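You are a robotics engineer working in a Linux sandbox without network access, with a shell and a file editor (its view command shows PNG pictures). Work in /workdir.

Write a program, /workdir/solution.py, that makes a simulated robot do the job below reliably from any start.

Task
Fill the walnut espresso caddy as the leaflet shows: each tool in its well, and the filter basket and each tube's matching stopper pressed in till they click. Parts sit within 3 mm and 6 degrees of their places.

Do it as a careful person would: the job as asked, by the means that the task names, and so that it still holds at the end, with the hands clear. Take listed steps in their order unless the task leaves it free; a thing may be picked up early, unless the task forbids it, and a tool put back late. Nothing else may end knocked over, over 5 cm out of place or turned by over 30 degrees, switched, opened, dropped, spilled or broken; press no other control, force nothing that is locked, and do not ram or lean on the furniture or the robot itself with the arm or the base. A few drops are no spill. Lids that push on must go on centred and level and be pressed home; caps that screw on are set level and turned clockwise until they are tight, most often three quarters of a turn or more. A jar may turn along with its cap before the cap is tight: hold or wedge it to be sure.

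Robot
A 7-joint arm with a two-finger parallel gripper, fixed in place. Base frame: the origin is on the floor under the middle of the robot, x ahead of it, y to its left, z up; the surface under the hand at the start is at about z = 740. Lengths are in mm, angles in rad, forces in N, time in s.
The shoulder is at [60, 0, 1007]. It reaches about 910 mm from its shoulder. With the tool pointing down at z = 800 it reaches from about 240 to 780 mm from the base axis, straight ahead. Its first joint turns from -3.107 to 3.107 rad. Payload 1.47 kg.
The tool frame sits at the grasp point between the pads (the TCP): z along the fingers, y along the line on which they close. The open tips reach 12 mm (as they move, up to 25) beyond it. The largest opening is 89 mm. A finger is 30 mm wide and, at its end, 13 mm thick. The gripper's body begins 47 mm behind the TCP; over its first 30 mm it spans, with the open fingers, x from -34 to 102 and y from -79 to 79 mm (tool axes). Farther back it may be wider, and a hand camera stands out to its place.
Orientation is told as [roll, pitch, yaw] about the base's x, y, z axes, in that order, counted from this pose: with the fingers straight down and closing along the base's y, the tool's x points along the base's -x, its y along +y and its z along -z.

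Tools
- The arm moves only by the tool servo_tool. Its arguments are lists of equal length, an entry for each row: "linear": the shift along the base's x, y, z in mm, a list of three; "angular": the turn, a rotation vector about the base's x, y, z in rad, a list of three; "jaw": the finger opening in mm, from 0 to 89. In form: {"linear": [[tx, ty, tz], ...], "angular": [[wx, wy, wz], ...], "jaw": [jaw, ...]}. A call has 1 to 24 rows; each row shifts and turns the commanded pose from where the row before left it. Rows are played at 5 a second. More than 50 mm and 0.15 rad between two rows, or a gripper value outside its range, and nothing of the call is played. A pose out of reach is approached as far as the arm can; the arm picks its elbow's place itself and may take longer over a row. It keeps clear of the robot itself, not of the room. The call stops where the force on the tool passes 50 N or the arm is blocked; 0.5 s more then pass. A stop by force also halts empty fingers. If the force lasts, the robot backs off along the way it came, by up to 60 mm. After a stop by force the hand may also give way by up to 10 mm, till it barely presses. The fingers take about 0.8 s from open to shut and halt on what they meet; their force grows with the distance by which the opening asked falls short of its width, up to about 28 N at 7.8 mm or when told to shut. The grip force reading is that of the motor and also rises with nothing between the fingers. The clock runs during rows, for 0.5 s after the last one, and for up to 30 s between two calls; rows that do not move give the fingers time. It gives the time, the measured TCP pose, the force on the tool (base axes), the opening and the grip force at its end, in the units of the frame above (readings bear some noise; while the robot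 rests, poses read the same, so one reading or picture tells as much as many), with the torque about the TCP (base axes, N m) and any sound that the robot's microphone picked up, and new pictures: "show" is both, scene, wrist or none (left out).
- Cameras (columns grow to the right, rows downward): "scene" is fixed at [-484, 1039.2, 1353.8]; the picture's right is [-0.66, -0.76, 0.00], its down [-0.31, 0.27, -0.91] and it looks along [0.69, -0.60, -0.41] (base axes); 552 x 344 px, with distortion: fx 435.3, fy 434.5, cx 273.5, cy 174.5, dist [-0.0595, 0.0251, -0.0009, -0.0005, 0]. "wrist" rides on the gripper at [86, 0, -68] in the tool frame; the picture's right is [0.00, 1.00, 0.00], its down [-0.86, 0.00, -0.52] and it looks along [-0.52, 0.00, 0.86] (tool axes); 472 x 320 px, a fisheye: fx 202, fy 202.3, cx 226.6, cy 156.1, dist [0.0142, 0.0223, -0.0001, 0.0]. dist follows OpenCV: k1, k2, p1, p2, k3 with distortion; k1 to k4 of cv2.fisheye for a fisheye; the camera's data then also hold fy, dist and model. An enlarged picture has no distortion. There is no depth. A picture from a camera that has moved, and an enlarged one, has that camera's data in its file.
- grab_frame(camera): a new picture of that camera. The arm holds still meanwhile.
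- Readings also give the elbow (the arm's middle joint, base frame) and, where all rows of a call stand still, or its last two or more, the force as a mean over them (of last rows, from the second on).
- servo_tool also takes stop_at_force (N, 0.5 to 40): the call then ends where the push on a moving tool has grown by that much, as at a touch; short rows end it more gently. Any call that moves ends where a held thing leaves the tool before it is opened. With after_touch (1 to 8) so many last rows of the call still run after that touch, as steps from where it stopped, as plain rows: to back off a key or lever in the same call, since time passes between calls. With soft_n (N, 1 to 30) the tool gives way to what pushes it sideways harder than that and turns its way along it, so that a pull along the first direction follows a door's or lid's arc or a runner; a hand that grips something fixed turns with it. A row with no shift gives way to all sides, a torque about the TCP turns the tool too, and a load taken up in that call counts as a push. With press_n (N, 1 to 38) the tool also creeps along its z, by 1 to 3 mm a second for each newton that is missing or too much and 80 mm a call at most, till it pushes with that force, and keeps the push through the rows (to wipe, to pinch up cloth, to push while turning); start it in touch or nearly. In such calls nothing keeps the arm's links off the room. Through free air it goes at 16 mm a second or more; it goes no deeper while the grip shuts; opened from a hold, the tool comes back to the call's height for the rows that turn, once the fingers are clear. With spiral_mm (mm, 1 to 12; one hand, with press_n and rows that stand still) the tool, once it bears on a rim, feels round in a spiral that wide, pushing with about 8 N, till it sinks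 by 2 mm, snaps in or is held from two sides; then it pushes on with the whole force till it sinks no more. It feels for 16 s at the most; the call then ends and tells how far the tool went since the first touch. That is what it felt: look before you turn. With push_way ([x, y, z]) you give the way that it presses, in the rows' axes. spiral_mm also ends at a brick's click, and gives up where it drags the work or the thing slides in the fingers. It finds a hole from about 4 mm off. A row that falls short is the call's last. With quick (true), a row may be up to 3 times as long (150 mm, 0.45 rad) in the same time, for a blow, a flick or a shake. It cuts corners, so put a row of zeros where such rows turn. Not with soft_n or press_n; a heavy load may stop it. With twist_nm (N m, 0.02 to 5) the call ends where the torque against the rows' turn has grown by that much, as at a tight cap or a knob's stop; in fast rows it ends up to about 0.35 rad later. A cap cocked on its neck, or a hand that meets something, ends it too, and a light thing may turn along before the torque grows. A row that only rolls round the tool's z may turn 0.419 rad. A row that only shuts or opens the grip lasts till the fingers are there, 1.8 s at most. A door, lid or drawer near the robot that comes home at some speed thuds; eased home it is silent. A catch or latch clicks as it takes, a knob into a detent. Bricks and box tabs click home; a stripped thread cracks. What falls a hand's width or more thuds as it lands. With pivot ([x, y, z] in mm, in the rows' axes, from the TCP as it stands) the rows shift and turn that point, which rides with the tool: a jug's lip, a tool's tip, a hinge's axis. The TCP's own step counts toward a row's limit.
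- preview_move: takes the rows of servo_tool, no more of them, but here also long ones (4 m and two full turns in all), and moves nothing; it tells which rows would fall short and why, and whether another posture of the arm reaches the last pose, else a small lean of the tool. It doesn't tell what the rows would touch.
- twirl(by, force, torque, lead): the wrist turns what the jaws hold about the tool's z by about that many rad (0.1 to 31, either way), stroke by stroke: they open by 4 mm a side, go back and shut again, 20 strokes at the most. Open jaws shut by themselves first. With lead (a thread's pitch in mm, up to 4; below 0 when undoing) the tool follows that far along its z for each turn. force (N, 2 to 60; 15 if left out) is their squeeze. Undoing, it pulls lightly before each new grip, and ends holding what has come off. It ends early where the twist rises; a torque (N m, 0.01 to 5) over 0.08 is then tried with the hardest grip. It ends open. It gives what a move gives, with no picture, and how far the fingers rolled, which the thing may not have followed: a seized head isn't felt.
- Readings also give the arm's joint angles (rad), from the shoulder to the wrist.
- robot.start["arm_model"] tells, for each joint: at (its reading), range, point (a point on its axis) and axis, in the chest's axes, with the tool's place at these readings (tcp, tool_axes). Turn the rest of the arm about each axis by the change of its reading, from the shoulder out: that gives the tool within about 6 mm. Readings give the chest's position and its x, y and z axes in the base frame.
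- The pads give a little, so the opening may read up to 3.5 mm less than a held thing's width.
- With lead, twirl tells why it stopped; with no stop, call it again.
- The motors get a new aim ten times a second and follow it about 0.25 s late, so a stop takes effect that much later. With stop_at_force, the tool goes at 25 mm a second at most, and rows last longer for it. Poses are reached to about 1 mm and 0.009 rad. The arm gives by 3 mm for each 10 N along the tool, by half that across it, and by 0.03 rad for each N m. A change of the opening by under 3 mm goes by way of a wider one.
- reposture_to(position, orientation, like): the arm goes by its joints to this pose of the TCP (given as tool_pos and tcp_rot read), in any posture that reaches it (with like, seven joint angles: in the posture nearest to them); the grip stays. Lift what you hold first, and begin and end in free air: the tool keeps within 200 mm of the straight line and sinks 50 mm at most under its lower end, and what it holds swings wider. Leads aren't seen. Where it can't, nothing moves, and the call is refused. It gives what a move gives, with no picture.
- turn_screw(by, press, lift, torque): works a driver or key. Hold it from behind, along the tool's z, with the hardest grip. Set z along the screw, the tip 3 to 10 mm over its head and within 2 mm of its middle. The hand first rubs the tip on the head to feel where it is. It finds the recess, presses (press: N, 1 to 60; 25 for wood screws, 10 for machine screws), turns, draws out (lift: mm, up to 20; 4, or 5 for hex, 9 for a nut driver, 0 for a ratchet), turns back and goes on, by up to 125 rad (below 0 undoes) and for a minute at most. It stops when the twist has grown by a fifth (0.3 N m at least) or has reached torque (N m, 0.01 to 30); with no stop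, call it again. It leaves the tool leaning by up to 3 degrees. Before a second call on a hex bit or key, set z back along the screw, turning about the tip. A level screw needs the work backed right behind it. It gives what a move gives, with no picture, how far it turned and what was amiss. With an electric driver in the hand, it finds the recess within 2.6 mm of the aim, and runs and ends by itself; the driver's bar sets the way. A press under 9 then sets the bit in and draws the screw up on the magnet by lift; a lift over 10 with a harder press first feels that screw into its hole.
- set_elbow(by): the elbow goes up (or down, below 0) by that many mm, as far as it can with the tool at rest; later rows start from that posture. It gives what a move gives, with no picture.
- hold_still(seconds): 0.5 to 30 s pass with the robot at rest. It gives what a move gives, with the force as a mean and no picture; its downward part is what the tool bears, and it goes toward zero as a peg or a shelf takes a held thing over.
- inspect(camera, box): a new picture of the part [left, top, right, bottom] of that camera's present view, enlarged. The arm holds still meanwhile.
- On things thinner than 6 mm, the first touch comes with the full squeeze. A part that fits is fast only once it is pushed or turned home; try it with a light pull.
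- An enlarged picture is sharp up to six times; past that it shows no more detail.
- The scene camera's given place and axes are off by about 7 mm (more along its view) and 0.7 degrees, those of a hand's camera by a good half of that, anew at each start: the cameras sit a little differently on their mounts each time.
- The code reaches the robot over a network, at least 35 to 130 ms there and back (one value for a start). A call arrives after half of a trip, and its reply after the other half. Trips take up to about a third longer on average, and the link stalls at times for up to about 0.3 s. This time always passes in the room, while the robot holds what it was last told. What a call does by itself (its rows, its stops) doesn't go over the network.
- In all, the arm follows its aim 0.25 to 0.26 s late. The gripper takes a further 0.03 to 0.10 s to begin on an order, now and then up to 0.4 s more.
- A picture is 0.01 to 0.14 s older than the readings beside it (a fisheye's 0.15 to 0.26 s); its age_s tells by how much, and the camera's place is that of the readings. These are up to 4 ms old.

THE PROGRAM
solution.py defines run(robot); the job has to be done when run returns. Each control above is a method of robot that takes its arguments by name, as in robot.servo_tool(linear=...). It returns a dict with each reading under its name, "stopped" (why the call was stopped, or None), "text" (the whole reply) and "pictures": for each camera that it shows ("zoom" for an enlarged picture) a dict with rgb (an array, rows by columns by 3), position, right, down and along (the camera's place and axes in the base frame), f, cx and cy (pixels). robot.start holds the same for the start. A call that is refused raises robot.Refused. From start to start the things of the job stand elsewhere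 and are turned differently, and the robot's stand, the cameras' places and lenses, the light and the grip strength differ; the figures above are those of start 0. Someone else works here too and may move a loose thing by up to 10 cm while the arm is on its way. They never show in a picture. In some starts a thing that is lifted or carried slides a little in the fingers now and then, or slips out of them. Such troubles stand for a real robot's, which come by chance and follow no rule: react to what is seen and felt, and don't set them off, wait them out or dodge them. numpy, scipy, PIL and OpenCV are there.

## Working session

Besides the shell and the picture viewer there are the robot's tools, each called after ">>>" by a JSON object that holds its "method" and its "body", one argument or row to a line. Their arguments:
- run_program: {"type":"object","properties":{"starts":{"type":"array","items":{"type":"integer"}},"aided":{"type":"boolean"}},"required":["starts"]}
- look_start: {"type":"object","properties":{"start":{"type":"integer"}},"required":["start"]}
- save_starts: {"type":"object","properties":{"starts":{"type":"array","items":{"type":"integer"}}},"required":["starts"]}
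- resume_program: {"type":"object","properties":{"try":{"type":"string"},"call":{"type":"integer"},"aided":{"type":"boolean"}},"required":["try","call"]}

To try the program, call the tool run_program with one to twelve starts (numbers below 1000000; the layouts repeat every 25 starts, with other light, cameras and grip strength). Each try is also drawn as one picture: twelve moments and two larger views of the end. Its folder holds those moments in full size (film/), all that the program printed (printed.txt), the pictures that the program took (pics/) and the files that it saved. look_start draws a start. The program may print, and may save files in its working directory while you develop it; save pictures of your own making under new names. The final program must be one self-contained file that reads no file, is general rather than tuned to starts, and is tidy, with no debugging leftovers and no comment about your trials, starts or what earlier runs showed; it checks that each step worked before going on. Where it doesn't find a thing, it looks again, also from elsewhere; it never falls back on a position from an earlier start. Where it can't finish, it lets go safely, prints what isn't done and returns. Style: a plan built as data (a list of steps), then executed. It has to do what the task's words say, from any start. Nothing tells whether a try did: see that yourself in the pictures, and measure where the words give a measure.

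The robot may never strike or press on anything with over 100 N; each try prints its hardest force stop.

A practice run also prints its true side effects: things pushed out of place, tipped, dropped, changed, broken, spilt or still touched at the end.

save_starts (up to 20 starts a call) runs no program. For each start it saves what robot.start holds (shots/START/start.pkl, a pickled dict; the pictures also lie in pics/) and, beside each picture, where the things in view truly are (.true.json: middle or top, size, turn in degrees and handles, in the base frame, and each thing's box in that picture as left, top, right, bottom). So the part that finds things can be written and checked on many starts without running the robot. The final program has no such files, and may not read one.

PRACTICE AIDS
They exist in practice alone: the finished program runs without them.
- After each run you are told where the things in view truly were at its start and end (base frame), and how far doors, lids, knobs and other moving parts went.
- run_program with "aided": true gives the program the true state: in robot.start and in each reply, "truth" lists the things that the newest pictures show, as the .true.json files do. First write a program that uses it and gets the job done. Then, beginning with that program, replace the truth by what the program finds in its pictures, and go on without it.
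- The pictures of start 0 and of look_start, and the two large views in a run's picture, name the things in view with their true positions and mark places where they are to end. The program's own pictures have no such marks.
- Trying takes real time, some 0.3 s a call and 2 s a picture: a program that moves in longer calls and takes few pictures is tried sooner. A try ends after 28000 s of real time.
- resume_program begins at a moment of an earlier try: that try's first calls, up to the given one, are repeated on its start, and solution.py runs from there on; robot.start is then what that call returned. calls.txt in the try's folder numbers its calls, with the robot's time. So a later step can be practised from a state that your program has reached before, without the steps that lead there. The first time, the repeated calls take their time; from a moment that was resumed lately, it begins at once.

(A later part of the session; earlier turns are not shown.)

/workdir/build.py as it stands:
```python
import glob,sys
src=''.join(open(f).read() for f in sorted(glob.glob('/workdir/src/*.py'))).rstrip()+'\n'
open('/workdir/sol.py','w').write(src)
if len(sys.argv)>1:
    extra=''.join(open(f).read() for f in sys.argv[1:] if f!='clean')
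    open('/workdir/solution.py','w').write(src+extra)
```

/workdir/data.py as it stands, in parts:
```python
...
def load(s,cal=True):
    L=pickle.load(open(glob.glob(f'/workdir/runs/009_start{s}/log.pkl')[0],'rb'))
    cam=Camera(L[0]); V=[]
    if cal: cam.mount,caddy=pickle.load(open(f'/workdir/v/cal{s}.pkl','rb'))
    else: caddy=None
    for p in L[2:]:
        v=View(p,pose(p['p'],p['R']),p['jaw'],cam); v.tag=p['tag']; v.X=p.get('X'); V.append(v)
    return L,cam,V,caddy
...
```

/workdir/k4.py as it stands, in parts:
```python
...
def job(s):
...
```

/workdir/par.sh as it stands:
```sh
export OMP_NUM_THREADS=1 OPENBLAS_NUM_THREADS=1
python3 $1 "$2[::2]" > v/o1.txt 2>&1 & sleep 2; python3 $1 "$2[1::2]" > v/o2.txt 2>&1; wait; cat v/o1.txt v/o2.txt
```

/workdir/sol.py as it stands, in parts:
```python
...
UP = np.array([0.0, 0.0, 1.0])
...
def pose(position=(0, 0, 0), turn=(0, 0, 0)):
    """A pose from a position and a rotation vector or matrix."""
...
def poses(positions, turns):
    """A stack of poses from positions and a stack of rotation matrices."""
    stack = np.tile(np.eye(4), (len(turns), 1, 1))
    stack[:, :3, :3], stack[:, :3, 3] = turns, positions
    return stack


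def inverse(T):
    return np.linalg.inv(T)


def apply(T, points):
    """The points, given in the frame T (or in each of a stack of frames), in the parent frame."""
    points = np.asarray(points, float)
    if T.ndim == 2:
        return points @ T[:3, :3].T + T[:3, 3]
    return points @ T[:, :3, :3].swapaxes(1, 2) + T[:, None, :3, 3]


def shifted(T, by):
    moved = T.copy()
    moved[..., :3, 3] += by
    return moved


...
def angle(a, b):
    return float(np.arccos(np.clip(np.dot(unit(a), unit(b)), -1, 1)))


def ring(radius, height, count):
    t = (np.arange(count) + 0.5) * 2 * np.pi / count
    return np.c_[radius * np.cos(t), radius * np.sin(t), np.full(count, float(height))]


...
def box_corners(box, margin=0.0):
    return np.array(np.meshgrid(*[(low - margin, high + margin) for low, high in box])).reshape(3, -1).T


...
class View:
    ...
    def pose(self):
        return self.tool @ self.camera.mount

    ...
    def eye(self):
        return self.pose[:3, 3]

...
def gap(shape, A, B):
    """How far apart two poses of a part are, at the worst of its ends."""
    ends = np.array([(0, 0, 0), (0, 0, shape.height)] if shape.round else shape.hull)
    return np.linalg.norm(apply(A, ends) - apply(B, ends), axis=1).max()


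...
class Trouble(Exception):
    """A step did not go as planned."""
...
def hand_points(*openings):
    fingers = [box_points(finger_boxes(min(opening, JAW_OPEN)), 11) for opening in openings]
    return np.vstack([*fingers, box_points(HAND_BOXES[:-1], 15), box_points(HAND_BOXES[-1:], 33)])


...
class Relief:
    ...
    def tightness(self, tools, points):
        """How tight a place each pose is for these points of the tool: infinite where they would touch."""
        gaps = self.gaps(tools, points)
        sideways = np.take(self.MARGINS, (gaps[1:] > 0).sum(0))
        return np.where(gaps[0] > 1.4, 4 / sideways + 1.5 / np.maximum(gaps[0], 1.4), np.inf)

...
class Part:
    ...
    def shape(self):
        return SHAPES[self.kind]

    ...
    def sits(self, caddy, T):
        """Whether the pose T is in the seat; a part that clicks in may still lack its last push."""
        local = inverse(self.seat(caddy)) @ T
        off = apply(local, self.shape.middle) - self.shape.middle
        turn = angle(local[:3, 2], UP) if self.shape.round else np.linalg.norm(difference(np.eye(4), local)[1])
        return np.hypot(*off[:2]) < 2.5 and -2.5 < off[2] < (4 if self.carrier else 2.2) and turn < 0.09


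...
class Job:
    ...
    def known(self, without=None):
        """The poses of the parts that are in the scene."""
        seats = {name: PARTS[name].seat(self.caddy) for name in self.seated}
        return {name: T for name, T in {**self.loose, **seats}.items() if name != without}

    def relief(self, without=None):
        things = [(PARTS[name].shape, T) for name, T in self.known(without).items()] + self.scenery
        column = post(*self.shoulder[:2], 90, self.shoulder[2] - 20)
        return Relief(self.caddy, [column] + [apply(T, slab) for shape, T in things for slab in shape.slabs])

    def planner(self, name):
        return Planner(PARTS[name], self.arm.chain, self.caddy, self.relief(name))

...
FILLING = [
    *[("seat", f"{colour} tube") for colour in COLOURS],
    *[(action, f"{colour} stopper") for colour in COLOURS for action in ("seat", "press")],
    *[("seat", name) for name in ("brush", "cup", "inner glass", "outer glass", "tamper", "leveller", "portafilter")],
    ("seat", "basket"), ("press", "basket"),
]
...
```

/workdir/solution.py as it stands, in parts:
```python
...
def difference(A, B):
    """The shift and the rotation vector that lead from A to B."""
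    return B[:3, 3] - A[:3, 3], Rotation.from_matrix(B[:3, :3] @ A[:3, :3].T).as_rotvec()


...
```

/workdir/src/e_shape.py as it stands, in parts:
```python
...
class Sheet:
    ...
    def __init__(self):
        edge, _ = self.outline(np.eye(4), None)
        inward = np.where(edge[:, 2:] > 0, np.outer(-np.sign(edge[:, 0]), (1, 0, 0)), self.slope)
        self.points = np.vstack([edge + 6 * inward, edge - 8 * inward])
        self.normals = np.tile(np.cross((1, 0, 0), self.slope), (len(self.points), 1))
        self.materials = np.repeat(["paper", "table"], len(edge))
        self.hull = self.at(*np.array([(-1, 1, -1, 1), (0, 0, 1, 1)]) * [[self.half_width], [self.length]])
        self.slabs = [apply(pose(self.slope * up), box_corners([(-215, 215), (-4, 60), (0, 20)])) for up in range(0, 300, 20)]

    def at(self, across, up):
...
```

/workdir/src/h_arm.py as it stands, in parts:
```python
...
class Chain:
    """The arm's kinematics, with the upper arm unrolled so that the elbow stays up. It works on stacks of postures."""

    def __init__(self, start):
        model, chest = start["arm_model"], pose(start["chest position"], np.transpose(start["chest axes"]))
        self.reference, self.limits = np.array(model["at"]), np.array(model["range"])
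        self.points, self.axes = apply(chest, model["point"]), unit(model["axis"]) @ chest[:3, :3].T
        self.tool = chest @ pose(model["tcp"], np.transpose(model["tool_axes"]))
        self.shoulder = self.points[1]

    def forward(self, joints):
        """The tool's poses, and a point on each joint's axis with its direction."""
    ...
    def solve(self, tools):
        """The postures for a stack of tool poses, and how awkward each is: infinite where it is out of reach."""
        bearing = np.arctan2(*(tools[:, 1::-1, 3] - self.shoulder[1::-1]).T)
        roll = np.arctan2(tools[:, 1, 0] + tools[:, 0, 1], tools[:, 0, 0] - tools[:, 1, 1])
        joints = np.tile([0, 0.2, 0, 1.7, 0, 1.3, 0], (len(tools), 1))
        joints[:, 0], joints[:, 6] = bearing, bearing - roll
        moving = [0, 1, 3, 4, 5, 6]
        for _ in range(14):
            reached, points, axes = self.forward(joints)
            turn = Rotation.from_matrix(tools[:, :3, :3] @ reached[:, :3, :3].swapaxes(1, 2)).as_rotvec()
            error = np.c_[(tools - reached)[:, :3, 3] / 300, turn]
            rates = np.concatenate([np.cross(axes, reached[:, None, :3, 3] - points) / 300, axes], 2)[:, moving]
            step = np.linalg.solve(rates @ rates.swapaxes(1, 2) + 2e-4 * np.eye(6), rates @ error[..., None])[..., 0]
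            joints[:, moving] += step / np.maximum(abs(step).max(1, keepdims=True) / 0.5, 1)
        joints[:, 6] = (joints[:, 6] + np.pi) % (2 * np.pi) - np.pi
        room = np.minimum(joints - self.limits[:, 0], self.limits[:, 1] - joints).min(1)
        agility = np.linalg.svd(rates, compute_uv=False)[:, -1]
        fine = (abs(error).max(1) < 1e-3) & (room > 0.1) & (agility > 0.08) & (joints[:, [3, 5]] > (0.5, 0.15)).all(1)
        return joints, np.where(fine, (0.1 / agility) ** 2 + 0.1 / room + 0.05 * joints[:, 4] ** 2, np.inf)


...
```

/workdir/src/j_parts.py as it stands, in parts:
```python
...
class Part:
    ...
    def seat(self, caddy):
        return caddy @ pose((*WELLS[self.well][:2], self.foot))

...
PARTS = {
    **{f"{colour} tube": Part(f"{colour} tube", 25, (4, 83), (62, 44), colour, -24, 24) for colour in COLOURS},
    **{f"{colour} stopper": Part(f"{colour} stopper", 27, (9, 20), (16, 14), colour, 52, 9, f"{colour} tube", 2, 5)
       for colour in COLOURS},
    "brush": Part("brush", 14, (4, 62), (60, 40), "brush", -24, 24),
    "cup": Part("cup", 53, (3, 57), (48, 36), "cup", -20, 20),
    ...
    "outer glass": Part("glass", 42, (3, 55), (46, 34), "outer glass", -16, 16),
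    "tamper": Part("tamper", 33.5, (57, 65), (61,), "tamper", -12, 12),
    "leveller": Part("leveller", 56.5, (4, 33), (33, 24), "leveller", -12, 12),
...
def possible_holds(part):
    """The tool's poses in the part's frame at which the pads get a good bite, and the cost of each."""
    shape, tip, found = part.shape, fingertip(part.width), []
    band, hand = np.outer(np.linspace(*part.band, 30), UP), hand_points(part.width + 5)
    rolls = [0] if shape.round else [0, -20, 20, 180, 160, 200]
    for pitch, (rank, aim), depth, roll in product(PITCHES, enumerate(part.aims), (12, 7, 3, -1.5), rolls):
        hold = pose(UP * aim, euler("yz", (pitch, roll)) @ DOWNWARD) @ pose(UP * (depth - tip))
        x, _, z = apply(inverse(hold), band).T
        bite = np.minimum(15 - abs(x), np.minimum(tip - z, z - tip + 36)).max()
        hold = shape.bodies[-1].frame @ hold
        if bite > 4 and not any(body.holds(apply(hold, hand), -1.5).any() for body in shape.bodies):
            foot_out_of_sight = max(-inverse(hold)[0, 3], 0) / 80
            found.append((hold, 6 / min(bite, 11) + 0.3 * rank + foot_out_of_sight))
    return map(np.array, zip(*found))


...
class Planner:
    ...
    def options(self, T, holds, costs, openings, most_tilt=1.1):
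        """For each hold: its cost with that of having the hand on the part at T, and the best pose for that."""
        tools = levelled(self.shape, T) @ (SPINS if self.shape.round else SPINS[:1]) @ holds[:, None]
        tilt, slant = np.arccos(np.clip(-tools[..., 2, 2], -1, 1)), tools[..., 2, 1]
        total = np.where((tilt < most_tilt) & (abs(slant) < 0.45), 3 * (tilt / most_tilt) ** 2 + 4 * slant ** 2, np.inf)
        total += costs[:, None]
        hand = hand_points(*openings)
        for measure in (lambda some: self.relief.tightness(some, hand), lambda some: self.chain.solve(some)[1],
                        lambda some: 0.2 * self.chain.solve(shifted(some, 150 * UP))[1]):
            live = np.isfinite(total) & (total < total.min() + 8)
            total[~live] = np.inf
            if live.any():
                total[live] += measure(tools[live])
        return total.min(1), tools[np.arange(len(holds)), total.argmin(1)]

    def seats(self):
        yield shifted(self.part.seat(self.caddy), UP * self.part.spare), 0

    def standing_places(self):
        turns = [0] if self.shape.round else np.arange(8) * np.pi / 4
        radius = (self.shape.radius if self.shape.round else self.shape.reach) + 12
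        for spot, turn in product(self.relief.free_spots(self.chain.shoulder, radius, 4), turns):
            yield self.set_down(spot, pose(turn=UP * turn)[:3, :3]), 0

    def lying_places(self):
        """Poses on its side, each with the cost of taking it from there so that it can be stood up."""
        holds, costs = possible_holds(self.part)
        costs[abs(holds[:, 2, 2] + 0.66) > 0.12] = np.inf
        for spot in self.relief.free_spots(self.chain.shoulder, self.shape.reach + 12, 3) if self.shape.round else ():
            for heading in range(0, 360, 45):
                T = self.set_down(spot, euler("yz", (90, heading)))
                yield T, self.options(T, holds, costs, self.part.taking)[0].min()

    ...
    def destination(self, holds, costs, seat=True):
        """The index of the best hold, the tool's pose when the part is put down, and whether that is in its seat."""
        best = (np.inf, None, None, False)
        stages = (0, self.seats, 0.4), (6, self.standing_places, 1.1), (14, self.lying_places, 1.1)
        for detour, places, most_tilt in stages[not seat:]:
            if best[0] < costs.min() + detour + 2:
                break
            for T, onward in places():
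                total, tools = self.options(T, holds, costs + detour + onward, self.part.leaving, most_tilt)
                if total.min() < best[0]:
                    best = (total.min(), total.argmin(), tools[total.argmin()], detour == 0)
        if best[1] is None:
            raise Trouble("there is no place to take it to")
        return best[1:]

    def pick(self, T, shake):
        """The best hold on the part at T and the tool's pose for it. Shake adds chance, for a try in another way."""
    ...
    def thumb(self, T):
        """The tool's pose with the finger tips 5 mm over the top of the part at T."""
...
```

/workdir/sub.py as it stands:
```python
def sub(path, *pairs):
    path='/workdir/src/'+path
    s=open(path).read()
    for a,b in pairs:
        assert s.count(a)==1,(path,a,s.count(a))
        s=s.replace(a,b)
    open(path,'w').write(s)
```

View /workdir/v/a.png

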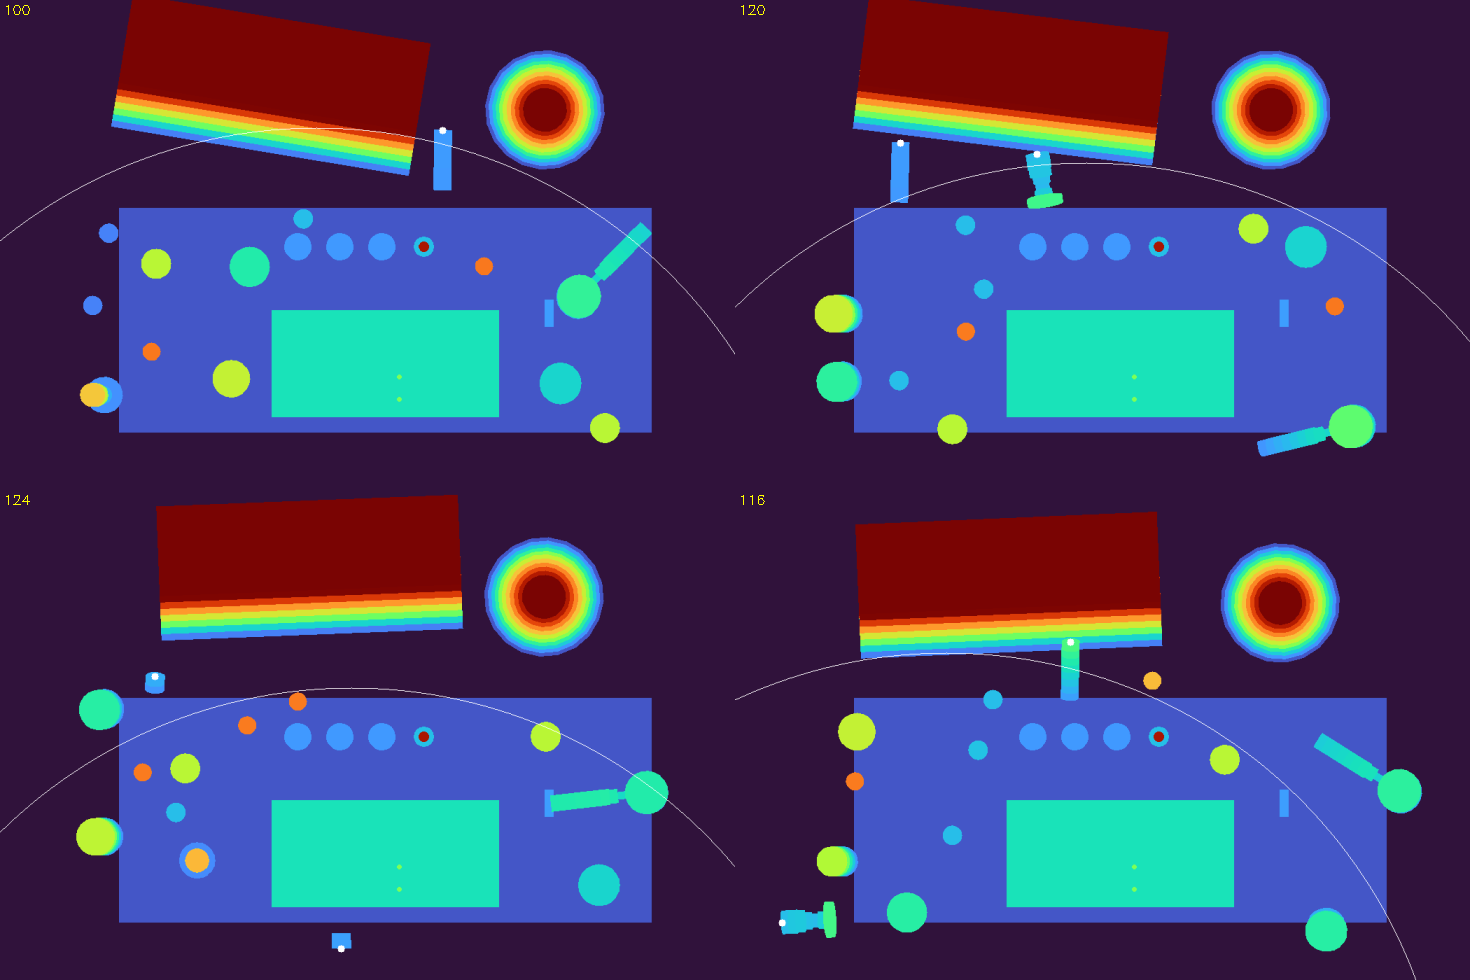

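```bash
cd /workdir
python3 - <<'E'
from sub import sub
sub('h_arm.py',
('''    """The arm's kinematics, with the upper arm unrolled so that the elbow stays up. It works on stacks of postures."""''','''    """The arm's kinematics. It works on stacks of postures, and favours those with the elbow up."""'''),
('''        moving = [0, 1, 3, 4, 5, 6]
        for _ in range(14):
''','''        for care in [1] * 8 + [0] * 5:
'''),
('''axes], 2)[:, moving]
            step = np.linalg.solve(rates @ rates.swapaxes(1, 2) + 2e-4 * np.eye(6), rates @ error[..., None])[..., 0]
            joints[:, moving] += step''','''axes], 2)
            unroll = care * np.array([0, 0, 0.02, 0, 0.002, 0, 0])
            pull = rates @ error[..., None] - (unroll * joints)[..., None]
            step = np.linalg.solve(rates @ rates.swapaxes(1, 2) + np.diag(unroll + 2e-4), pull)[..., 0]
            joints += step'''),
('''(room > 0.1) & (agility > 0.08) & (joints[:, [3, 5]] > (0.5, 0.15)).all(1)
        return joints, np.where(fine, (0.1 / agility) ** 2 + 0.1 / room + 0.05 * joints[:, 4] ** 2, np.inf)
''','''(room > 0.08) & (agility > 0.09) & (joints[:, 3] > 0.5)
        rolled, flat_wrist = np.square(joints[:, [2, 4]]) @ (0.5, 0.05), 2 * np.clip(0.35 - joints[:, 5], 0, 0.5)
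        return joints, np.where(fine, (0.1 / agility) ** 2 + 0.1 / room + rolled + flat_wrist, np.inf)

    def forearm(self, joints):
        """Frames at the wrist's middle and some way up the forearm, for a stack of postures."""
        _, points, axes = self.forward(joints)
        return [poses(points[:, 5] - back * axes[:, 4], np.tile(np.eye(3), (len(joints), 1, 1))) for back in (0, 90)]
'''))
sub('e_shape.py',('''        self.slabs = [apply(pose(self.slope * up), box_corners([(-215, 215), (-4, 60), (0, 20)])) for up in range(0, 300, 20)]
''','''        self.slabs = [self.slope * up + box_corners([(-213, 213), (-2, 60), (0, 6)]) for up in range(0, self.length, 6)]
'''))
sub('j_parts.py',('(12, 7, 3, -1.5), rolls)','DEPTHS, rolls)'),
('SPINS = ','DEPTHS = (12, 7.5, 5, 2.5, 0.5, -1.5)  # how far the finger tips pass the place that they aim at\nFOREARM = np.vstack([ring(55, -15, 12), ring(30, -50, 8), ring(0, -58, 1)])\nSPINS = '),
('(9, 20), (16, 14),','(9, 20), (16, 13.5, 20),'),('(57, 65), (61,),','(57, 65), (61, 55),'),
('''        for measure in (lambda some: self.relief.tightness(some, hand), lambda some: self.chain.solve(some)[1],
                        lambda some: 0.2 * self.chain.solve(shifted(some, 150 * UP))[1]):
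''','''        for measure in (lambda some: self.relief.tightness(some, hand), self.strain):
'''),
('''    def seats(self):''','''    def strain(self, tools):
        """The cost to the arm of being at these poses, and of rising from them."""
        joints, awkward = self.chain.solve(tools)
        gaps = np.min([self.relief.gaps(frames, FOREARM, [3])[0] for frames in self.chain.forearm(joints)], axis=0)
        return np.where(gaps > 8, awkward + 0.2 * self.chain.solve(shifted(tools, 150 * UP))[1], np.inf)

    def seats(self):'''),
('''        """Poses on its side, each with the cost of taking it from there so that it can be stood up."""
        holds, costs = possible_holds(self.part)
        costs[abs(holds[:, 2, 2] + 0.66) > 0.12] = np.inf
''','''        """Poses on its side, each with the cost of standing it up from there."""
        holds, costs = possible_holds(self.part)
        costs[abs(holds[:, 2, 2] + 0.66) > 0.2] = np.inf
        standing = [self.options(T, holds, costs, self.part.leaving)[0] for T, _ in self.standing_places()]
        costs = np.min(standing, axis=0, initial=np.inf)
'''),
('(14, self.lying_places, 1.1)','(11, self.lying_places, 1.1)'),
('if best[0] < costs.min() + detour + 2:','if best[0] < costs.min() + 1.5 * detour:'))
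E
cat > k3.py <<'E'
from k4 import *
def ang(t): return round(np.degrees(np.arccos(np.clip(-t[2,2],-1,1))))
for s in eval(sys.argv[1]):
    j=job(s); C=j.caddy; out=[]; t0=time.time()
    for a,n in FILLING:
        if a=='press':
            j.planner(n).thumb(PARTS[n].seat(C)); continue
        if n not in j.loose: out.append(n+' MISSING'); j.seated.add(n); continue
        txt=n.replace(' ','')[:5]+n.split()[-1][0]
        for k in range(4):
            try:
                P=j.planner(n); T=j.loose[n]; h,tool=P.pick(T,0); _,t2,fin=P.destination(h[None],np.zeros(1))
            except Trouble as e: txt+=' FAIL '+str(e); break
            tg=lambda t,o: P.relief.tightness(t[None],hand_points(*o))[0]
            a,b=tg(tool,P.part.taking),tg(t2,P.part.leaving); q=j.arm.chain.solve(np.array([tool,t2]))[0]
            if not fin or ang(t2)>3 or max(a,b)>1.2: txt+=' [t%d b%d %d(%.1f)>%d(%.1f)%s]'%(np.degrees(angle(T[:3,2],UP)),ang(h),ang(tool),a,ang(t2),b,' q6 %.2f'%q[:,5].min() if q[:,5].min()<0.25 else '')
            if fin: break
            j.loose[n]=t2@inverse(h)
        del j.loose[n]; j.seated.add(n)
        if ' ' in txt: out.append(txt)
    print(s,round(time.time()-t0),'s',' | '.join(out),flush=True)
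E
bash par.sh k3.py STARTS
```

```text
100 68 s tealtt [t89 b105 15(1.6)>15(0.4)] [t89 b55 35(0.9)>55(0.2)] | portap [t4 b15 10(0.3)>15(0.8)]
103 120 s yellot [t89 b105 16(0.4)>15(0.4)] [t90 b55 35(0.7)>55(0.2)] | redsts [t89 b90 1(0.6)>0(0.4)] [t89 b55 35(1.1)>55(1.1)] | innerg [t18 b10 9(0.2)>10(0.3)] | outerg [t90 b120 29(0.4)>30(0.3)] [t89 b55 35(0.4)>55(0.3)] | portap [t4 b20 19(0.6)>20(0.3)]
109 81 s redtut [t54 b50 12(0.8)>50(0.4)] | outerg [t89 b105 16(0.4)>15(0.3)] [t90 b45 45(0.4)>45(0.2)]
116 86 s tealtt [t70 b90 20(0.4)>0(0.5)] [t89 b55 35(0.7)>55(0.2)] | yellot [t0 b10 10(0.2)>10(0.5)] | tampet [t98 b50 48(0.5)>50(0.2)] | portap [t4 b36 39(0.8)>36(0.3)]
118 82 s tealtt [t0 b10 10(0.2)>10(0.4)] | innerg [t22 b10 12(0.2)>10(0.3)] | outerg [t79 b105 26(0.5)>15(0.3)] [t90 b45 45(0.4)>45(0.2)]
123 59 s cupc [t25 b30 4(0.2)>30(0.2)] | innerg [t22 b10 13(0.2)>10(0.3)] | outerg [t0 b20 20(0.3)>20(0.4)]
102 54 s tealtt [t0 b10 10(0.2)>10(0.5)] | tealss [t0 b10 10(0.6)>10(0.4)] | brushb [t0 b10 10(0.2)>10(0.7)] | cupc [t16 b10 15(0.2)>10(0.2)] | tampet [t98 b50 48(0.5)>50(0.2)] | portap [t4 b15 20(0.4)>15(0.8)]
105 70 s yellos [t70 b90 19(1.0)>0(0.4) q6 0.17] [t89 b55 35(0.8)>55(1.0)] | cupc [t22 b30 10(0.2)>30(0.2)] | levell [t23 b30 9(0.3)>30(0.3)]
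112 78 s tealss [t0 b20 20(1.5)>20(0.4)] | yellos [t9 b20 13(2.1)>20(0.3)] | innerg [t89 b120 30(0.4)>30(0.3)] [t89 b50 40(0.5)>50(0.2)] | levell [t18 b10 9(0.2)>10(0.6)] | portap [t5 b20 20(0.6)>20(0.3)]
117 91 s tampet [t98 b105 6(0.9)>15(0.3)] [t90 b45 45(0.3)>45(0.2)]
120 107 s yellot [t89 b105 15(0.4)>15(0.4)] [t89 b55 35(0.7)>55(0.2)] | tampet [t98 b120 21(1.7)>30(0.3)] [t89 b45 45(0.3)>45(0.2)]
124 78 s tealtt [t0 b10 10(0.2)>10(0.4)] | redsts [t66 b90 24(0.9)>0(0.3)] [t89 b45 45(1.0)>45(0.8)] | yellos [t89 b90 1(0.7)>0(0.4)] [t89 b45 45(1.0)>45(0.8)] | outerg [t0 b10 10(0.2)>10(0.3)] | levell [t14 b30 19(0.2)>30(0.3)]
```

```bash
cd /workdir; cat > dev.py <<'E'


# ======== development tracing
import pickle as _pk, time as _tm, traceback as _tb, sys as _sys
np.set_printoptions(suppress=True, linewidth=200, precision=1)
_S = dict(n=0, t=_tm.time(), clock=0, f=None, truth=None)
def L(*a):
    print('%4d %4.0f %4.0f' % (_S['n'], _S['clock'], _tm.time() - _S['t']), *a, file=_S['f'], flush=True)
class Tap:
    def __init__(s, robot, rec):
        s._r, s.start, s.Refused, s._f = robot, robot.start, robot.Refused, rec and open('rec.pkl', 'wb')
        if rec: _pk.dump(robot.start, s._f)
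    def __getattr__(s, name):
        def f(**k):
            _S['n'] += 1
            try: r = getattr(s._r, name)(**k)
            except s.Refused as e:
                L('REFUSED', name, str(e)[:200])
                if s._f: _pk.dump((name, k, str(e)), s._f)
                raise
            _S['clock'] = r.get('clock', _S['clock']); _S['truth'] = r.get('truth', _S['truth'])
            if s._f:
                c = dict(r); c['pictures'] = {n: {a: b for a, b in p.items() if a != 'rgb'} for n, p in r.get('pictures', {}).items()}
                _pk.dump((name, k, c), s._f); s._f.flush()
            if r.get('stopped') and 'as much as was asked' not in r['stopped']: L('   STOP', name, r['stopped'][:110])
            if r.get('heard'): L('   HEARD', r['heard'])
            return r
        return f
def _wrap(owner, name, after):
    get = owner.get if isinstance(owner, dict) else lambda n: getattr(owner, n)
    old = get(name)
    def new(*a, **k):
        r = old(*a, **k); after(r, *a, **k); return r
    if isinstance(owner, dict): owner[name] = new
    else: setattr(owner, name, new)
def _loc(j, T): return '%s t%.1f' % ((inverse(j.caddy) @ T)[:3, 3], np.degrees(angle(T[:3, 2], UP)))
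def _sg(s): return 'c%.2f e%.2f' % (s.colour, s.edges)
def _tilt(t): return np.degrees(angle(t[:3, 2], -UP))
_wrap(globals(), 'fit_caddy', lambda r, v, c, *a, **k: L('   caddy', len(v), (inverse(c) @ r[0])[:3, 3], 'yaw %.2f' % np.degrees(difference(c, r[0])[1][2]), 'sup %.2f' % r[1]))
_wrap(globals(), 'find_scenery', lambda r, v, c: L('scenery', [(inverse(c) @ T)[:2, 3] for _, T in r]))
_wrap(globals(), 'fit_held', lambda r, v, c, p, h: L('   held', _sg(r), 'dmid', apply(inverse(v.tool) @ r.pose, p.shape.middle) - apply(inverse(h), p.shape.middle), 'drot', np.degrees(difference(inverse(h), inverse(v.tool) @ r.pose)[1]), 'w', v.opening))
_wrap(Job, 'seek', lambda r, j, n, e, *a, **k: L('  seek', n, len(e.views), *([_loc(j, r[0].pose), _sg(r[0])] + ['| next %.0f %s' % (gap(PARTS[n].shape, s.pose, r[0].pose), _sg(s)) for s in r if gap(PARTS[n].shape, s.pose, r[0].pose) > 4][:1] if r else ['none'])))
def _rc(r, j, n, e):
    d = inverse(j.known()[n]) @ r.pose; m = PARTS[n].shape.middle
    if len(e.views) != 2 or r.merit < 0.5 or PARTS[n].sits(j.caddy, j.known()[n]): L('  recheck', n, len(e.views), _sg(r), apply(d, m) - m, 't%.1f' % np.degrees(angle(d[:3, 2], UP)))
_wrap(Job, 'recheck', _rc)
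_wrap(Planner, 'pick', lambda r, p, T, sh: L('  plan b%.0f tilt %.0f tight %.1f' % (_tilt(r[0]), _tilt(r[1]), p.relief.tightness(r[1][None], hand_points(*p.part.taking))[0]), r[0][:3, 3]))
_wrap(Job, 'release', lambda r, j, T: L('  release', _loc(j, T)))
_wrap(Job, 'seat', lambda r, j, n: L('SEATED', n))
_wrap(Job, 'press', lambda r, j, n: L('PRESSED', n))
_wrap(Arm, 'align', lambda r, a, g: L('   align', difference(g, a.tool)[0], np.degrees(difference(g, a.tool)[1])))
_wrap(Arm, 'feel_in', lambda r, a, f: L('   SPIRAL'))
_wrap(Job, 'insert', lambda r, j, p, g: L('   insert', r, difference(g, j.arm.tool)[0], 'tilt %.0f' % _tilt(g), 'F', j.arm.force))
_old_init = Trouble.__init__
def _ti(s, *a): L('TROUBLE', *a); _old_init(s, *a)
Trouble.__init__ = _ti
_run = run
def run(robot, rec=True):
    _S['f'] = open('trace.txt', 'w') if rec else _sys.stdout
    try: _run(Tap(robot, rec))
    except Exception:
        L(_tb.format_exc()); raise
    L('END')
E
cat > replay.py <<'E'
# replay.py RUNDIR : runs the recorded solution.py (or current build with 'new') against the recorded replies
import sys,pickle,cv2,numpy as np,glob
class Done(BaseException): pass
class Replay:
    class Refused(Exception): pass
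    def __init__(s,d,upto=10**9):
        s.d=d; s.f=open(d+'/rec.pkl','rb'); s.start=pickle.load(s.f); s.n=0; s.upto=upto
    def __getattr__(s,name):
        def f(**k):
            s.n+=1
            if s.n>s.upto: raise Done
            try: nm,kk,r=pickle.load(s.f)
            except EOFError: raise Done
            if nm!=name: print('DIVERGED',s.n,nm,name); raise Done
            if isinstance(r,str): raise s.Refused(r)
            for c,p in r['pictures'].items(): p['rgb']=cv2.imread('%s/pics/%03d_%s.png'%(s.d,s.n,c))[:,:,::-1].copy()
            return r
        return f
def records(d):
    f=open(d+'/rec.pkl','rb'); out=[pickle.load(f)]
    while 1:
        try: out.append(pickle.load(f))
        except EOFError: return out
E
python3 build.py dev.py; python3 -c "import ast;ast.parse(open('solution.py').read())"; wc -l solution.py
```

```text
1625 solution.py
```

>>> {"method": "run_program", "body": {
  "starts": [7]
}}

```text
start 7: the program ran to its end; ended at 3416 s after 2199 calls; force stops 0; side effects: none; picture: runs/012_start7/film.png
truly, at the start (base frame, mm): yellow bean tube middle [661.0, 196.0, 794.0], turned 27.0 degrees; red bean tube middle [387.0, 554.0, 782.0], turned 136.0 degrees; teal bean tube middle [753.0, 86.0, 794.0], turned 153.0 degrees; basket brush middle [589.0, 243.0, 806.0], turned -45.0 degrees; black dosing cup middle [237.0, 261.0, 781.0], turned 30.0 degrees; shot glass middle [171.0, 294.0, 780.0], turned 146.0 degrees; shot glass middle [692.0, 116.0, 780.0], turned -31.0 degrees; coffee tamper middle [411.0, 445.0, 789.0], turned 35.0 degrees; copper coffee leveller middle [185.0, 506.0, 757.0], turned -6.0 degrees; portafilter middle [706.0, -43.0, 766.0], turned -32.0 degrees; yellow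 tube stopper middle [542.0, 216.0, 762.0], turned 102.0 degrees; red tube stopper middle [313.0, 597.0, 752.0], turned 22.0 degrees; teal tube stopper middle [285.0, 438.0, 762.0], turned -81.0 degrees; filter basket middle [629.0, -112.0, 765.0], turned 49.0 degrees; walnut espresso caddy middle [432.0, 164.0, 774.0], turned -45.0 degrees; espresso caddy board middle [476.0, 207.0, 756.0], turned -45.0 degrees
truly, at the end (base frame, mm): yellow bean tube middle [424.0, 235.0, 800.0], turned -12.0 degrees; red bean tube middle [369.0, 291.0, 800.0], turned -105.0 degrees; teal bean tube middle [397.0, 262.0, 800.0], turned -19.0 degrees; basket brush middle [589.0, 243.0, 806.0], turned -45.0 degrees; black dosing cup middle [481.0, 171.0, 791.0], turned -14.0 degrees; shot glass middle [555.0, 98.0, 794.0], turned -99.0 degrees; shot glass middle [520.0, 132.0, 794.0], turned -62.0 degrees; coffee tamper middle [319.0, 227.0, 807.0], turned -37.0 degrees; copper coffee leveller middle [368.0, 178.0, 787.0], turned 106.0 degrees; portafilter middle [453.0, 94.0, 789.0], turned -45.0 degrees; yellow tube stopper middle [424.0, 234.0, 845.0], turned -180.0 degrees; red tube stopper middle [369.0, 291.0, 845.0], turned -10.0 degrees; teal tube stopper middle [397.0, 262.0, 845.0], turned -108.0 degrees; filter basket middle [491.0, 56.0, 792.0], turned -17.0 degrees; walnut espresso caddy middle [432.0, 164.0, 774.0], turned -45.0 degrees; espresso caddy board middle [476.0, 207.0, 756.0], turned -45.0 degrees
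brush: it is no longer where it was
brush: it is no longer where it was
brush: it is no longer where it was
brush: it is no longer where it was
brush: it is no longer where it was
brush: it is no longer where it was
brush: it is no longer where it was
brush: it is no longer where it was
brush: it is no longer where it was
brush: it is no longer where it was
brush: it is no longer where it was
brush: it is no longer where it was
seat brush: it could not be seated
red tube: it is not to be seen
red tube: it is not to be seen
red tube: it is not to be seen
red tube: it is not to be seen
red tube: it is not to be seen
red tube: it is not to be seen
red tube: it is not to be seen
red tube: it is not to be seen
red tube: it is not to be seen
red tube: it is not to be seen
red tube: it is not to be seen
red tube: it is not to be seen
seat red tube: it could not be seated
teal tube: it is not to be seen
teal tube: it is not to be seen
teal tube: it is not to be seen
teal tube: it is not to be seen
teal tube: it is not to be seen
teal tube: it is not to be seen
teal tube: it is not to be seen
teal tube: it is not to be seen
teal tube: it is not to be seen
teal tube: it is not to be seen
teal tube: it is not to be seen
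teal tube: it is not to be seen
seat teal tube: it could not be seated
yellow tube: it is not to be seen
yellow tube: it is not to be seen
yellow tube: it is not to be seen
yellow tube: it is not to be seen
yellow tube: it is not to be seen
yellow tube: it is not to be seen
yellow tube: it is not to be seen
yellow tube: it is not to be seen
yellow tube: it is not to be seen
yellow tube: it is not to be seen
yellow tube: it is not to be seen
yellow tube: it is not to be seen
seat yellow tube: it could not be seated
brush: it is no longer where it was
brush: it is no longer where it was
brush: it is no longer where it was
brush: it is no longer where it was
brush: it is no longer where it was
brush: it is no longer where it was
brush: it is no longer where it was
brush: it is no longer where it was
brush: it is no longer where it was
brush: it is no longer where it was
brush: it is no longer where it was
brush: it is no longer where it was
seat brush: it could not be seated
Not done: seat red tube, seat teal tube, seat yellow tube, seat brush.
```

```bash
cd /workdir; sed -n 1,175p runs/012_start7/trace.txt | cut -c1-170
```

```text
  15   29   29    caddy 4 [ 2.6  5.1 -0.7] yaw -0.01 sup 0.84
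  51   67   71 scenery [array([-51.4, 319.8]), array([229.4, 368.8])]
  51   67   77   seek leveller 12 [-415.9   66.2  -41.1] t4.1 c0.90 e0.63 | next 15 c0.91 e0.47
  51   67   79   seek cup 12 [-206.8  -69.2  -29.6] t0.4 c0.50 e0.51 | next 59 c0.21 e0.56
  51   67   81   seek red tube 12 [-308.   244.   -38.8] t0.2 c0.46 e0.59 | next 11 c0.07 e0.47
  51   67   83   seek teal tube 12 [282.6 172.1 -28.7] t0.8 c0.58 e0.65 | next 12 c0.17 e0.51
  51   67   85   seek yellow tube 12 [139.5 185.4 -28.8] t0.5 c0.35 e0.56 | next 6 c0.15 e0.43
  51   67   86   seek red stopper 12 [-391.   223.7  -39.4] t8.4 c0.98 e0.61 | next 9 c0.96 e0.56
  51   67   88   seek teal stopper 12 [-296.9   90.3  -28.7] t5.0 c0.94 e0.53 | next 4 c0.89 e0.47
  51   67   91   seek yellow stopper 12 [ 38.5 115.5 -28.1] t5.3 c0.97 e0.61 | next 8 c0.95 e0.48
  51   67   96   seek portafilter 12 [393.3  60.3 -29. ] t5.0 c0.70 e0.58 | next 69 c0.69 e0.43
  51   67   98   seek tamper 12 [-213.8  184.1  -30.2] t0.6 c0.59 e0.59 | next 97 c0.51 e0.17
  51   67  100   seek basket 12 [333.3 -54.9 -28.9] t1.9 c0.45 e0.67 | next 18 c0.44 e0.33
  51   67  103   seek inner glass 12 [217.3 150.  -29.8] t0.6 c0.86 e0.61 | next 57 c0.86 e0.56
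  51   67  105   seek outer glass 12 [-276.9  -92.3  -28.8] t0.6 c0.88 e0.56 | next 57 c0.88 e0.55
  51   67  107   seek brush 12 [ 59.  166.4 -28.2] t3.3 c0.22 e0.56 | next 6 c0.17 e0.58
  59  105  136   seek red tube 2 [-308.4  245.1  -41.9] t0.0 c0.34 e0.76 | next 86 c-0.06 e0.62
  59  105  142   plan b0 tilt 0 tight 0.2 [ 0.   0.  88.4]
  64  117  150   recheck red tube 1 c0.46 e0.78 [0.1 0.  0.7] t0.0
  69  126  159    held c0.57 e0.77 dmid [0.5 0.1 0.1] drot [-0.5 -0.1 -0. ] w 24.8
  74  135  171    held c0.65 e0.81 dmid [ 0.4 -0.  -0.4] drot [0.  0.1 0. ] w 24.8
  74  135  171    caddy 1 [-0.2 -0.1 -0. ] yaw -0.02 sup 0.77
  76  139  174    align [ 0.1 -0.1 -0. ] [-0.1 -0.2  0.1]
  78  144  182    STOP servo_tool stopped in row 6: it sank and bears again, or is held from two sides; the commanded pose is now the measured o
  80  146  185    SPIRAL
  80  146  185    insert True [-0.9 -0.1  1.1] tilt 1 F [0.4 0.1 0.8]
  81  147  186   release [-135.   45.  -24.] t0.0
  90  160  198    caddy 2 [ 0.2  0.2 -0.3] yaw 0.13 sup 0.80
  90  160  198   recheck red tube 2 c-0.16 e0.71 [ 0.  -0.1 -0.1] t0.3
  90  160  198 SEATED red tube
  98  168  210   seek teal tube 2 [282.1 171.6 -29.4] t0.0 c0.56 e0.77 | next 86 c-0.08 e0.66
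  98  168  214   plan b10 tilt 10 tight 0.2 [-4.6  0.  88. ]
 103  182  223   recheck teal tube 1 c0.80 e0.78 [-0.3 -0.2  0.4] t0.1
 108  191  233    held c0.71 e0.70 dmid [ 0.1  0.1 -0. ] drot [-0.4 -0.3  0.1] w 24.8
 113  202  248    held c0.71 e0.69 dmid [ 0.1 -0.1  0.2] drot [ 0.   0.4 -0. ] w 24.8
 113  202  248    caddy 1 [0.1 0.1 0.5] yaw -0.06 sup 0.79
 121  211  259    align [-0.1 -0.2  0.3] [-0.1 -0.2  0.3]
 122  216  266    insert True [-0.7  0.4  0.4] tilt 10 F [-0.3 -1.   1. ]
 123  217  266   release [-95.  45. -24.] t0.0
 132  228  277    caddy 2 [-0.3  0.  -0.4] yaw 0.01 sup 0.80
 132  228  278   recheck teal tube 2 c-0.10 e0.76 [ 0.7 -0.1 -0.2] t0.2
 132  228  278 SEATED teal tube
 140  236  288   seek yellow tube 2 [139.3 184.7 -29.9] t0.0 c0.45 e0.78 | next 86 c-0.11 e0.66
 140  236  292   plan b0 tilt 0 tight 0.2 [ 0.   0.  88.4]
 145  246  299   recheck yellow tube 1 c0.46 e0.83 [0.3 0.3 0.8] t0.1
 150  255  308    held c0.25 e0.77 dmid [ 0.4 -0.4 -0.3] drot [ 0.6 -0.2  0. ] w 25.2
 155  263  318    held c0.57 e0.73 dmid [ 0.1  0.  -0.1] drot [-0.1  0.1 -0. ] w 25.2
 155  263  318    caddy 1 [ 0.3 -0.2  0.6] yaw -0.01 sup 0.85
 164  273  328    align [ 0.2  0.1 -0.2] [-0.2 -0.4  0.3]
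 165  278  333    insert True [-0.6 -0.3  0.4] tilt 1 F [1.3 0.6 0.4]
 166  279  334   release [-55.  45. -24.] t0.0
 175  292  345    caddy 2 [-0.1 -0.1 -0.1] yaw -0.07 sup 0.82
 175  292  345   recheck yellow tube 2 c-0.13 e0.77 [0.2 0.7 0.1] t0.1
 175  292  345 SEATED yellow tube
 183  304  359   seek red stopper 2 [-390.1  222.1  -41.2] t8.4 c0.99 e0.82 | next 10 c0.86 e0.44
 183  304  363   plan b0 tilt 8 tight 0.3 [ 0.   0.  38.3]
 188  315  370   recheck red stopper 1 c0.99 e0.80 [0.1 0.2 0.8] t1.2
 193  324  379    held c0.94 e0.84 dmid [-0.8 -0.1 -0.2] drot [-0.2  0.8  0. ] w 27.0
 198  331  389    held c0.75 e0.70 dmid [-0.5  0.   0.5] drot [-0. -0.  0.] w 27.0
 198  331  389    caddy 1 [ 0.1 -0.1 -0. ] yaw -0.01 sup 0.81
 206  340  398    align [ 0.1 -0.2  0. ] [ 0.  -0.2  0. ]
 207  345  402    HEARD snap
 207  345  402    insert True [ 0.1 -0.9 -1.2] tilt 1 F [-0.4 -0.8  0.4]
 208  346  403   release [-135.   45.   52.] t0.0
 217  355  414    caddy 2 [ 0.   0.1 -0.4] yaw 0.07 sup 0.82
 217  355  415   recheck red stopper 2 c0.44 e0.74 [-0.6  0.1 -0.4] t0.4
 217  355  415 SEATED red stopper
 225  366  427   seek teal stopper 2 [-298.3   90.   -29.9] t0.1 c0.98 e0.78 | next 28 c0.95 e0.48
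 225  366  431   plan b0 tilt 0 tight 0.3 [ 0.   0.  33.3]
 230  378  439   recheck teal stopper 1 c0.98 e0.76 [ 0.3 -0.3 -0.1] t0.9
 235  386  447    held c0.95 e0.78 dmid [-1.5 -0.2  0. ] drot [ 0.1 -1.2  0. ] w 26.8
 240  393  455    held c0.85 e0.72 dmid [ 0.   0.  -0.2] drot [ 0.1 -0.3  0. ] w 26.8
 240  393  455    caddy 1 [-0.4 -0.1  0.5] yaw -0.11 sup 0.80
 249  403  465    align [-0.1 -0.   0.2] [0.  0.2 0. ]
 250  407  471    HEARD snap
 250  407  471    insert True [ 1.4 -1.  -0.8] tilt 2 F [ 0.6 -1.2  1.5]
 251  408  472   release [-95.  45.  52.] t0.0
 260  418  484    caddy 2 [ 0.1  0.2 -0.5] yaw 0.10 sup 0.83
 260  418  484   recheck teal stopper 2 c0.24 e0.77 [-0.  -0.1  0. ] t0.3
 260  418  484 SEATED teal stopper
 268  428  496   seek yellow stopper 2 [ 39.9 115.1 -29.8] t0.2 c0.95 e0.81 | next 28 c0.93 e0.49
 268  428  499   plan b0 tilt 0 tight 0.6 [ 0.   0.  33.3]
 273  439  507   recheck yellow stopper 1 c0.97 e0.75 [-0.   0.1  1.1] t0.5
 278  447  516    held c0.89 e0.77 dmid [-1.5 -0.1  1. ] drot [-1.  -1.3 -0. ] w 26.8
 283  455  525    held c0.94 e0.76 dmid [ 0.1  0.1 -0.1] drot [-0.4  0.2 -0. ] w 26.8
 283  455  525    caddy 1 [-0.1 -0.2  0.2] yaw -0.05 sup 0.80
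 292  465  535    align [ 0.4 -0.2 -0.7] [-0.2 -0.1 -0. ]
 293  469  540    HEARD snap
 293  469  540    insert True [ 0.1 -0.6 -0.3] tilt 2 F [ 0.7 -1.3  0. ]
 294  470  541   release [-55.  45.  52.] t0.0
 303  480  553    caddy 2 [ 0.1  0.1 -0.3] yaw 0.01 sup 0.84
 303  480  553   recheck yellow stopper 2 c0.24 e0.73 [-0.4  0.  -0.1] t0.2
 303  480  553 SEATED yellow stopper
 311  490  566   seek brush 2 [ 55. 167. -29.] t0.1 c0.31 e0.63 | next 4 c0.26 e0.59
 311  490  570   plan b0 tilt 0 tight 0.2 [ 0.  0. 73.]
 315  499  576   recheck brush 1 c0.38 e0.62 [-1.7  0.4 -5.6] t3.1
 315  499  576 TROUBLE it is no longer where it was
 323  510  589   seek brush 2 [ 54.6 167.2 -29.7] t0.3 c0.36 e0.61 | next 9 c0.32 e0.59
 323  510  592   plan b0 tilt 0 tight 0.2 [ 0.  0. 73.]
 327  519  598   recheck brush 1 c0.36 e0.60 [-2.4 -0.7 -6.3] t2.6
 327  519  598 TROUBLE it is no longer where it was
 335  528  609   seek brush 2 [ 55.4 166.9 -29. ] t0.2 c0.37 e0.65 | next 8 c0.32 e0.60
 335  528  613   plan b0 tilt 0 tight 0.2 [ 0.   0.  77.5]
 339  540  620   recheck brush 1 c0.36 e0.60 [-2.1 -0.3 -6.6] t2.7
 339  540  620 TROUBLE it is no longer where it was
 347  549  633   seek brush 2 [ 54.7 167.  -29.6] t0.3 c0.39 e0.66 | next 8 c0.30 e0.60
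 347  549  636   plan b0 tilt 0 tight 0.3 [ 0.  0. 60.]
 351  560  643   recheck brush 1 c0.35 e0.61 [-2.6 -0.6 -6.8] t2.9
 351  560  643 TROUBLE it is no longer where it was
 359  572  656   seek brush 2 [ 55.2 167.2 -29.2] t0.0 c0.39 e0.66 | next 10 c0.28 e0.59
 359  572  659   plan b0 tilt 0 tight 0.2 [ 0.   0.  77.5]
 363  581  666   recheck brush 1 c0.32 e0.61 [-2.1 -0.2 -5.5] t3.2
 363  581  666 TROUBLE it is no longer where it was
 371  592  677   seek brush 2 [ 54.9 166.9 -28.9] t0.1 c0.36 e0.66 | next 9 c0.31 e0.59
 371  592  681   plan b0 tilt 0 tight 0.2 [ 0.   0.  77.5]
 375  601  687   recheck brush 1 c0.34 e0.60 [-2.1  0.6 -7.1] t2.5
 375  601  687 TROUBLE it is no longer where it was
 383  611  699   seek brush 2 [ 55.2 167.  -29.7] t0.1 c0.37 e0.69 | next 9 c0.33 e0.61
 383  611  702   plan b10 tilt 10 tight 0.3 [-3.5  0.  59.7]
 387  620  708   recheck brush 1 c0.39 e0.62 [ 1.1 -2.  -4.6] t3.6
 387  620  708 TROUBLE it is no longer where it was
 395  628  721   seek brush 2 [ 55.1 166.8 -29.3] t0.1 c0.38 e0.67 | next 9 c0.28 e0.55
 395  628  724   plan b0 tilt 0 tight 0.3 [ 0.   0.  57.5]
 399  638  731   recheck brush 1 c0.34 e0.60 [-1.9  1.  -6.5] t2.9
 399  638  731 TROUBLE it is no longer where it was
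 407  648  743   seek brush 2 [ 54.7 167.  -29.6] t0.3 c0.37 e0.61 | next 5 c0.38 e0.55
 407  648  746   plan b0 tilt 0 tight 0.2 [ 0.  0. 73.]
 411  658  753   recheck brush 1 c0.31 e0.60 [-2.3  0.6 -6.4] t2.3
 411  658  753 TROUBLE it is no longer where it was
 419  667  766   seek brush 2 [ 54.9 167.  -29.8] t0.1 c0.41 e0.68 | next 11 c0.33 e0.57
 419  667  769   plan b10 tilt 10 tight 0.2 [-3.5  0.  79.7]
 423  679  777   recheck brush 1 c0.40 e0.64 [ 0.2  3.2 -5.6] t3.1
 423  679  777 TROUBLE it is no longer where it was
 431  688  790   seek brush 2 [ 55.3 166.8 -29.6] t0.2 c0.37 e0.66 | next 9 c0.31 e0.59
 431  688  792   plan b0 tilt 0 tight 0.3 [ 0.   0.  62.5]
 435  698  798   recheck brush 1 c0.31 e0.58 [-1.9  0.7 -5.9] t2.9
 435  698  798 TROUBLE it is no longer where it was
 443  708  810   seek brush 2 [ 55.  166.9 -29.3] t0.0 c0.40 e0.67 | next 9 c0.26 e0.60
 443  708  813   plan b10 tilt 10 tight 0.2 [ 4.2  0.  64.1]
 447  716  819   recheck brush 1 c0.34 e0.68 [-0.6 -0.8 -5. ] t1.9
 447  716  819 TROUBLE it is no longer where it was
 447  716  819 TROUBLE it could not be seated
 455  727  831   seek cup 2 [-206.8  -69.1  -29.6] t0.0 c0.70 e0.79 | next 58 c0.09 e0.67
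 455  727  836   plan b0 tilt 0 tight 0.2 [ 0.   0.  67.6]
 460  739  844   recheck cup 1 c0.70 e0.79 [-0.2 -0.1  0.1] t0.1
 465  748  854    held c0.81 e0.79 dmid [-0.3 -0.2 -0.6] drot [-0.  -0.3 -0. ] w 53.0
 470  757  866    held c0.80 e0.57 dmid [ 0.6  0.1 -0.9] drot [-0.1 -0.1 -0. ] w 53.0
 470  757  866    caddy 1 [-0.4 -0.1  0.7] yaw 0.03 sup 0.89
 479  767  875    align [-0.1 -0.4 -0. ] [-0.2  0.2  0.2]
 480  772  882    insert True [0.6 0.2 1.3] tilt 0 F [-0.2  0.2  0.4]
 481  773  883   release [ 29.  40. -20.] t0.0
 490  787  897    caddy 2 [ 0.2  0.2 -0.5] yaw -0.09 sup 0.82
 490  787  897   recheck cup 2 c0.06 e0.70 [ 1.   0.7 -0.4] t0.2
 490  787  897 SEATED cup
 498  796  908   seek inner glass 2 [217.  150.5 -29.7] t0.0 c0.92 e0.77 | next 59 c0.88 e0.58
 498  796  913   plan b0 tilt 0 tight 0.2 [ 0.   0.  67.2]
 503  807  919   recheck inner glass 1 c0.87 e0.75 [-0.  -0.3  0.4] t0.2
 508  816  928    held c0.88 e0.71 dmid [ 0.9 -0.1  0.2] drot [-0.  -0.2  0. ] w 42.0
 513  823  936    held c0.19 e0.64 dmid [ 0.5 -0.  -0.5] drot [ 0. -0.  0.] w 42.0
 513  823  937    caddy 1 [ 0.4 -0.   1.2] yaw 0.10 sup 0.81
 521  832  946    align [ 0.   0.1 -0.3] [ 0.2  0.3 -0.3]
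 522  838  952    insert True [0.5 0.  0.1] tilt 0 F [ 0.4 -0.2 -0.1]
 523  839  954   release [ 85.  40. -16.] t0.0
 532  850  966    caddy 2 [-0.3 -0.1 -1.2] yaw -0.05 sup 0.80
 532  850  966   recheck inner glass 2 c-0.25 e0.69 [ 1.  -0.2 -0.9] t0.2
 532  850  966 SEATED inner glass
 540  862  978   seek outer glass 2 [-276.7  -92.4  -29.6] t0.1 c0.87 e0.79 | next 57 c0.87 e0.60
 540  862  983   plan b0 tilt 0 tight 0.2 [ 0.   0.  67.2]
 545  874  990   recheck outer glass 1 c0.80 e0.76 [-0.   0.   0.6] t0.1
 550  883 1000    held c0.93 e0.75 dmid [ 0.5 -0.1  0. ] drot [-0.  -0.2  0. ] w 41.6
 555  893 1013    held c0.42 e0.61 dmid [ 0.4  0.  -0.5] drot [-0.1 -0.1 -0. ] w 41.6
 555  893 1013    caddy 1 [ 0.6 -0.1  1.2] yaw 0.15 sup 0.77
 564  903 1024    align [ 0.2  0.5 -0.2] [-0.  -0.1 -0. ]
 565  908 1030    insert True [0.3 0.6 0.3] tilt 0 F [-0.4 -0.9  0.8]
 566  910 1031   release [134.  40. -16.] t0.0
```

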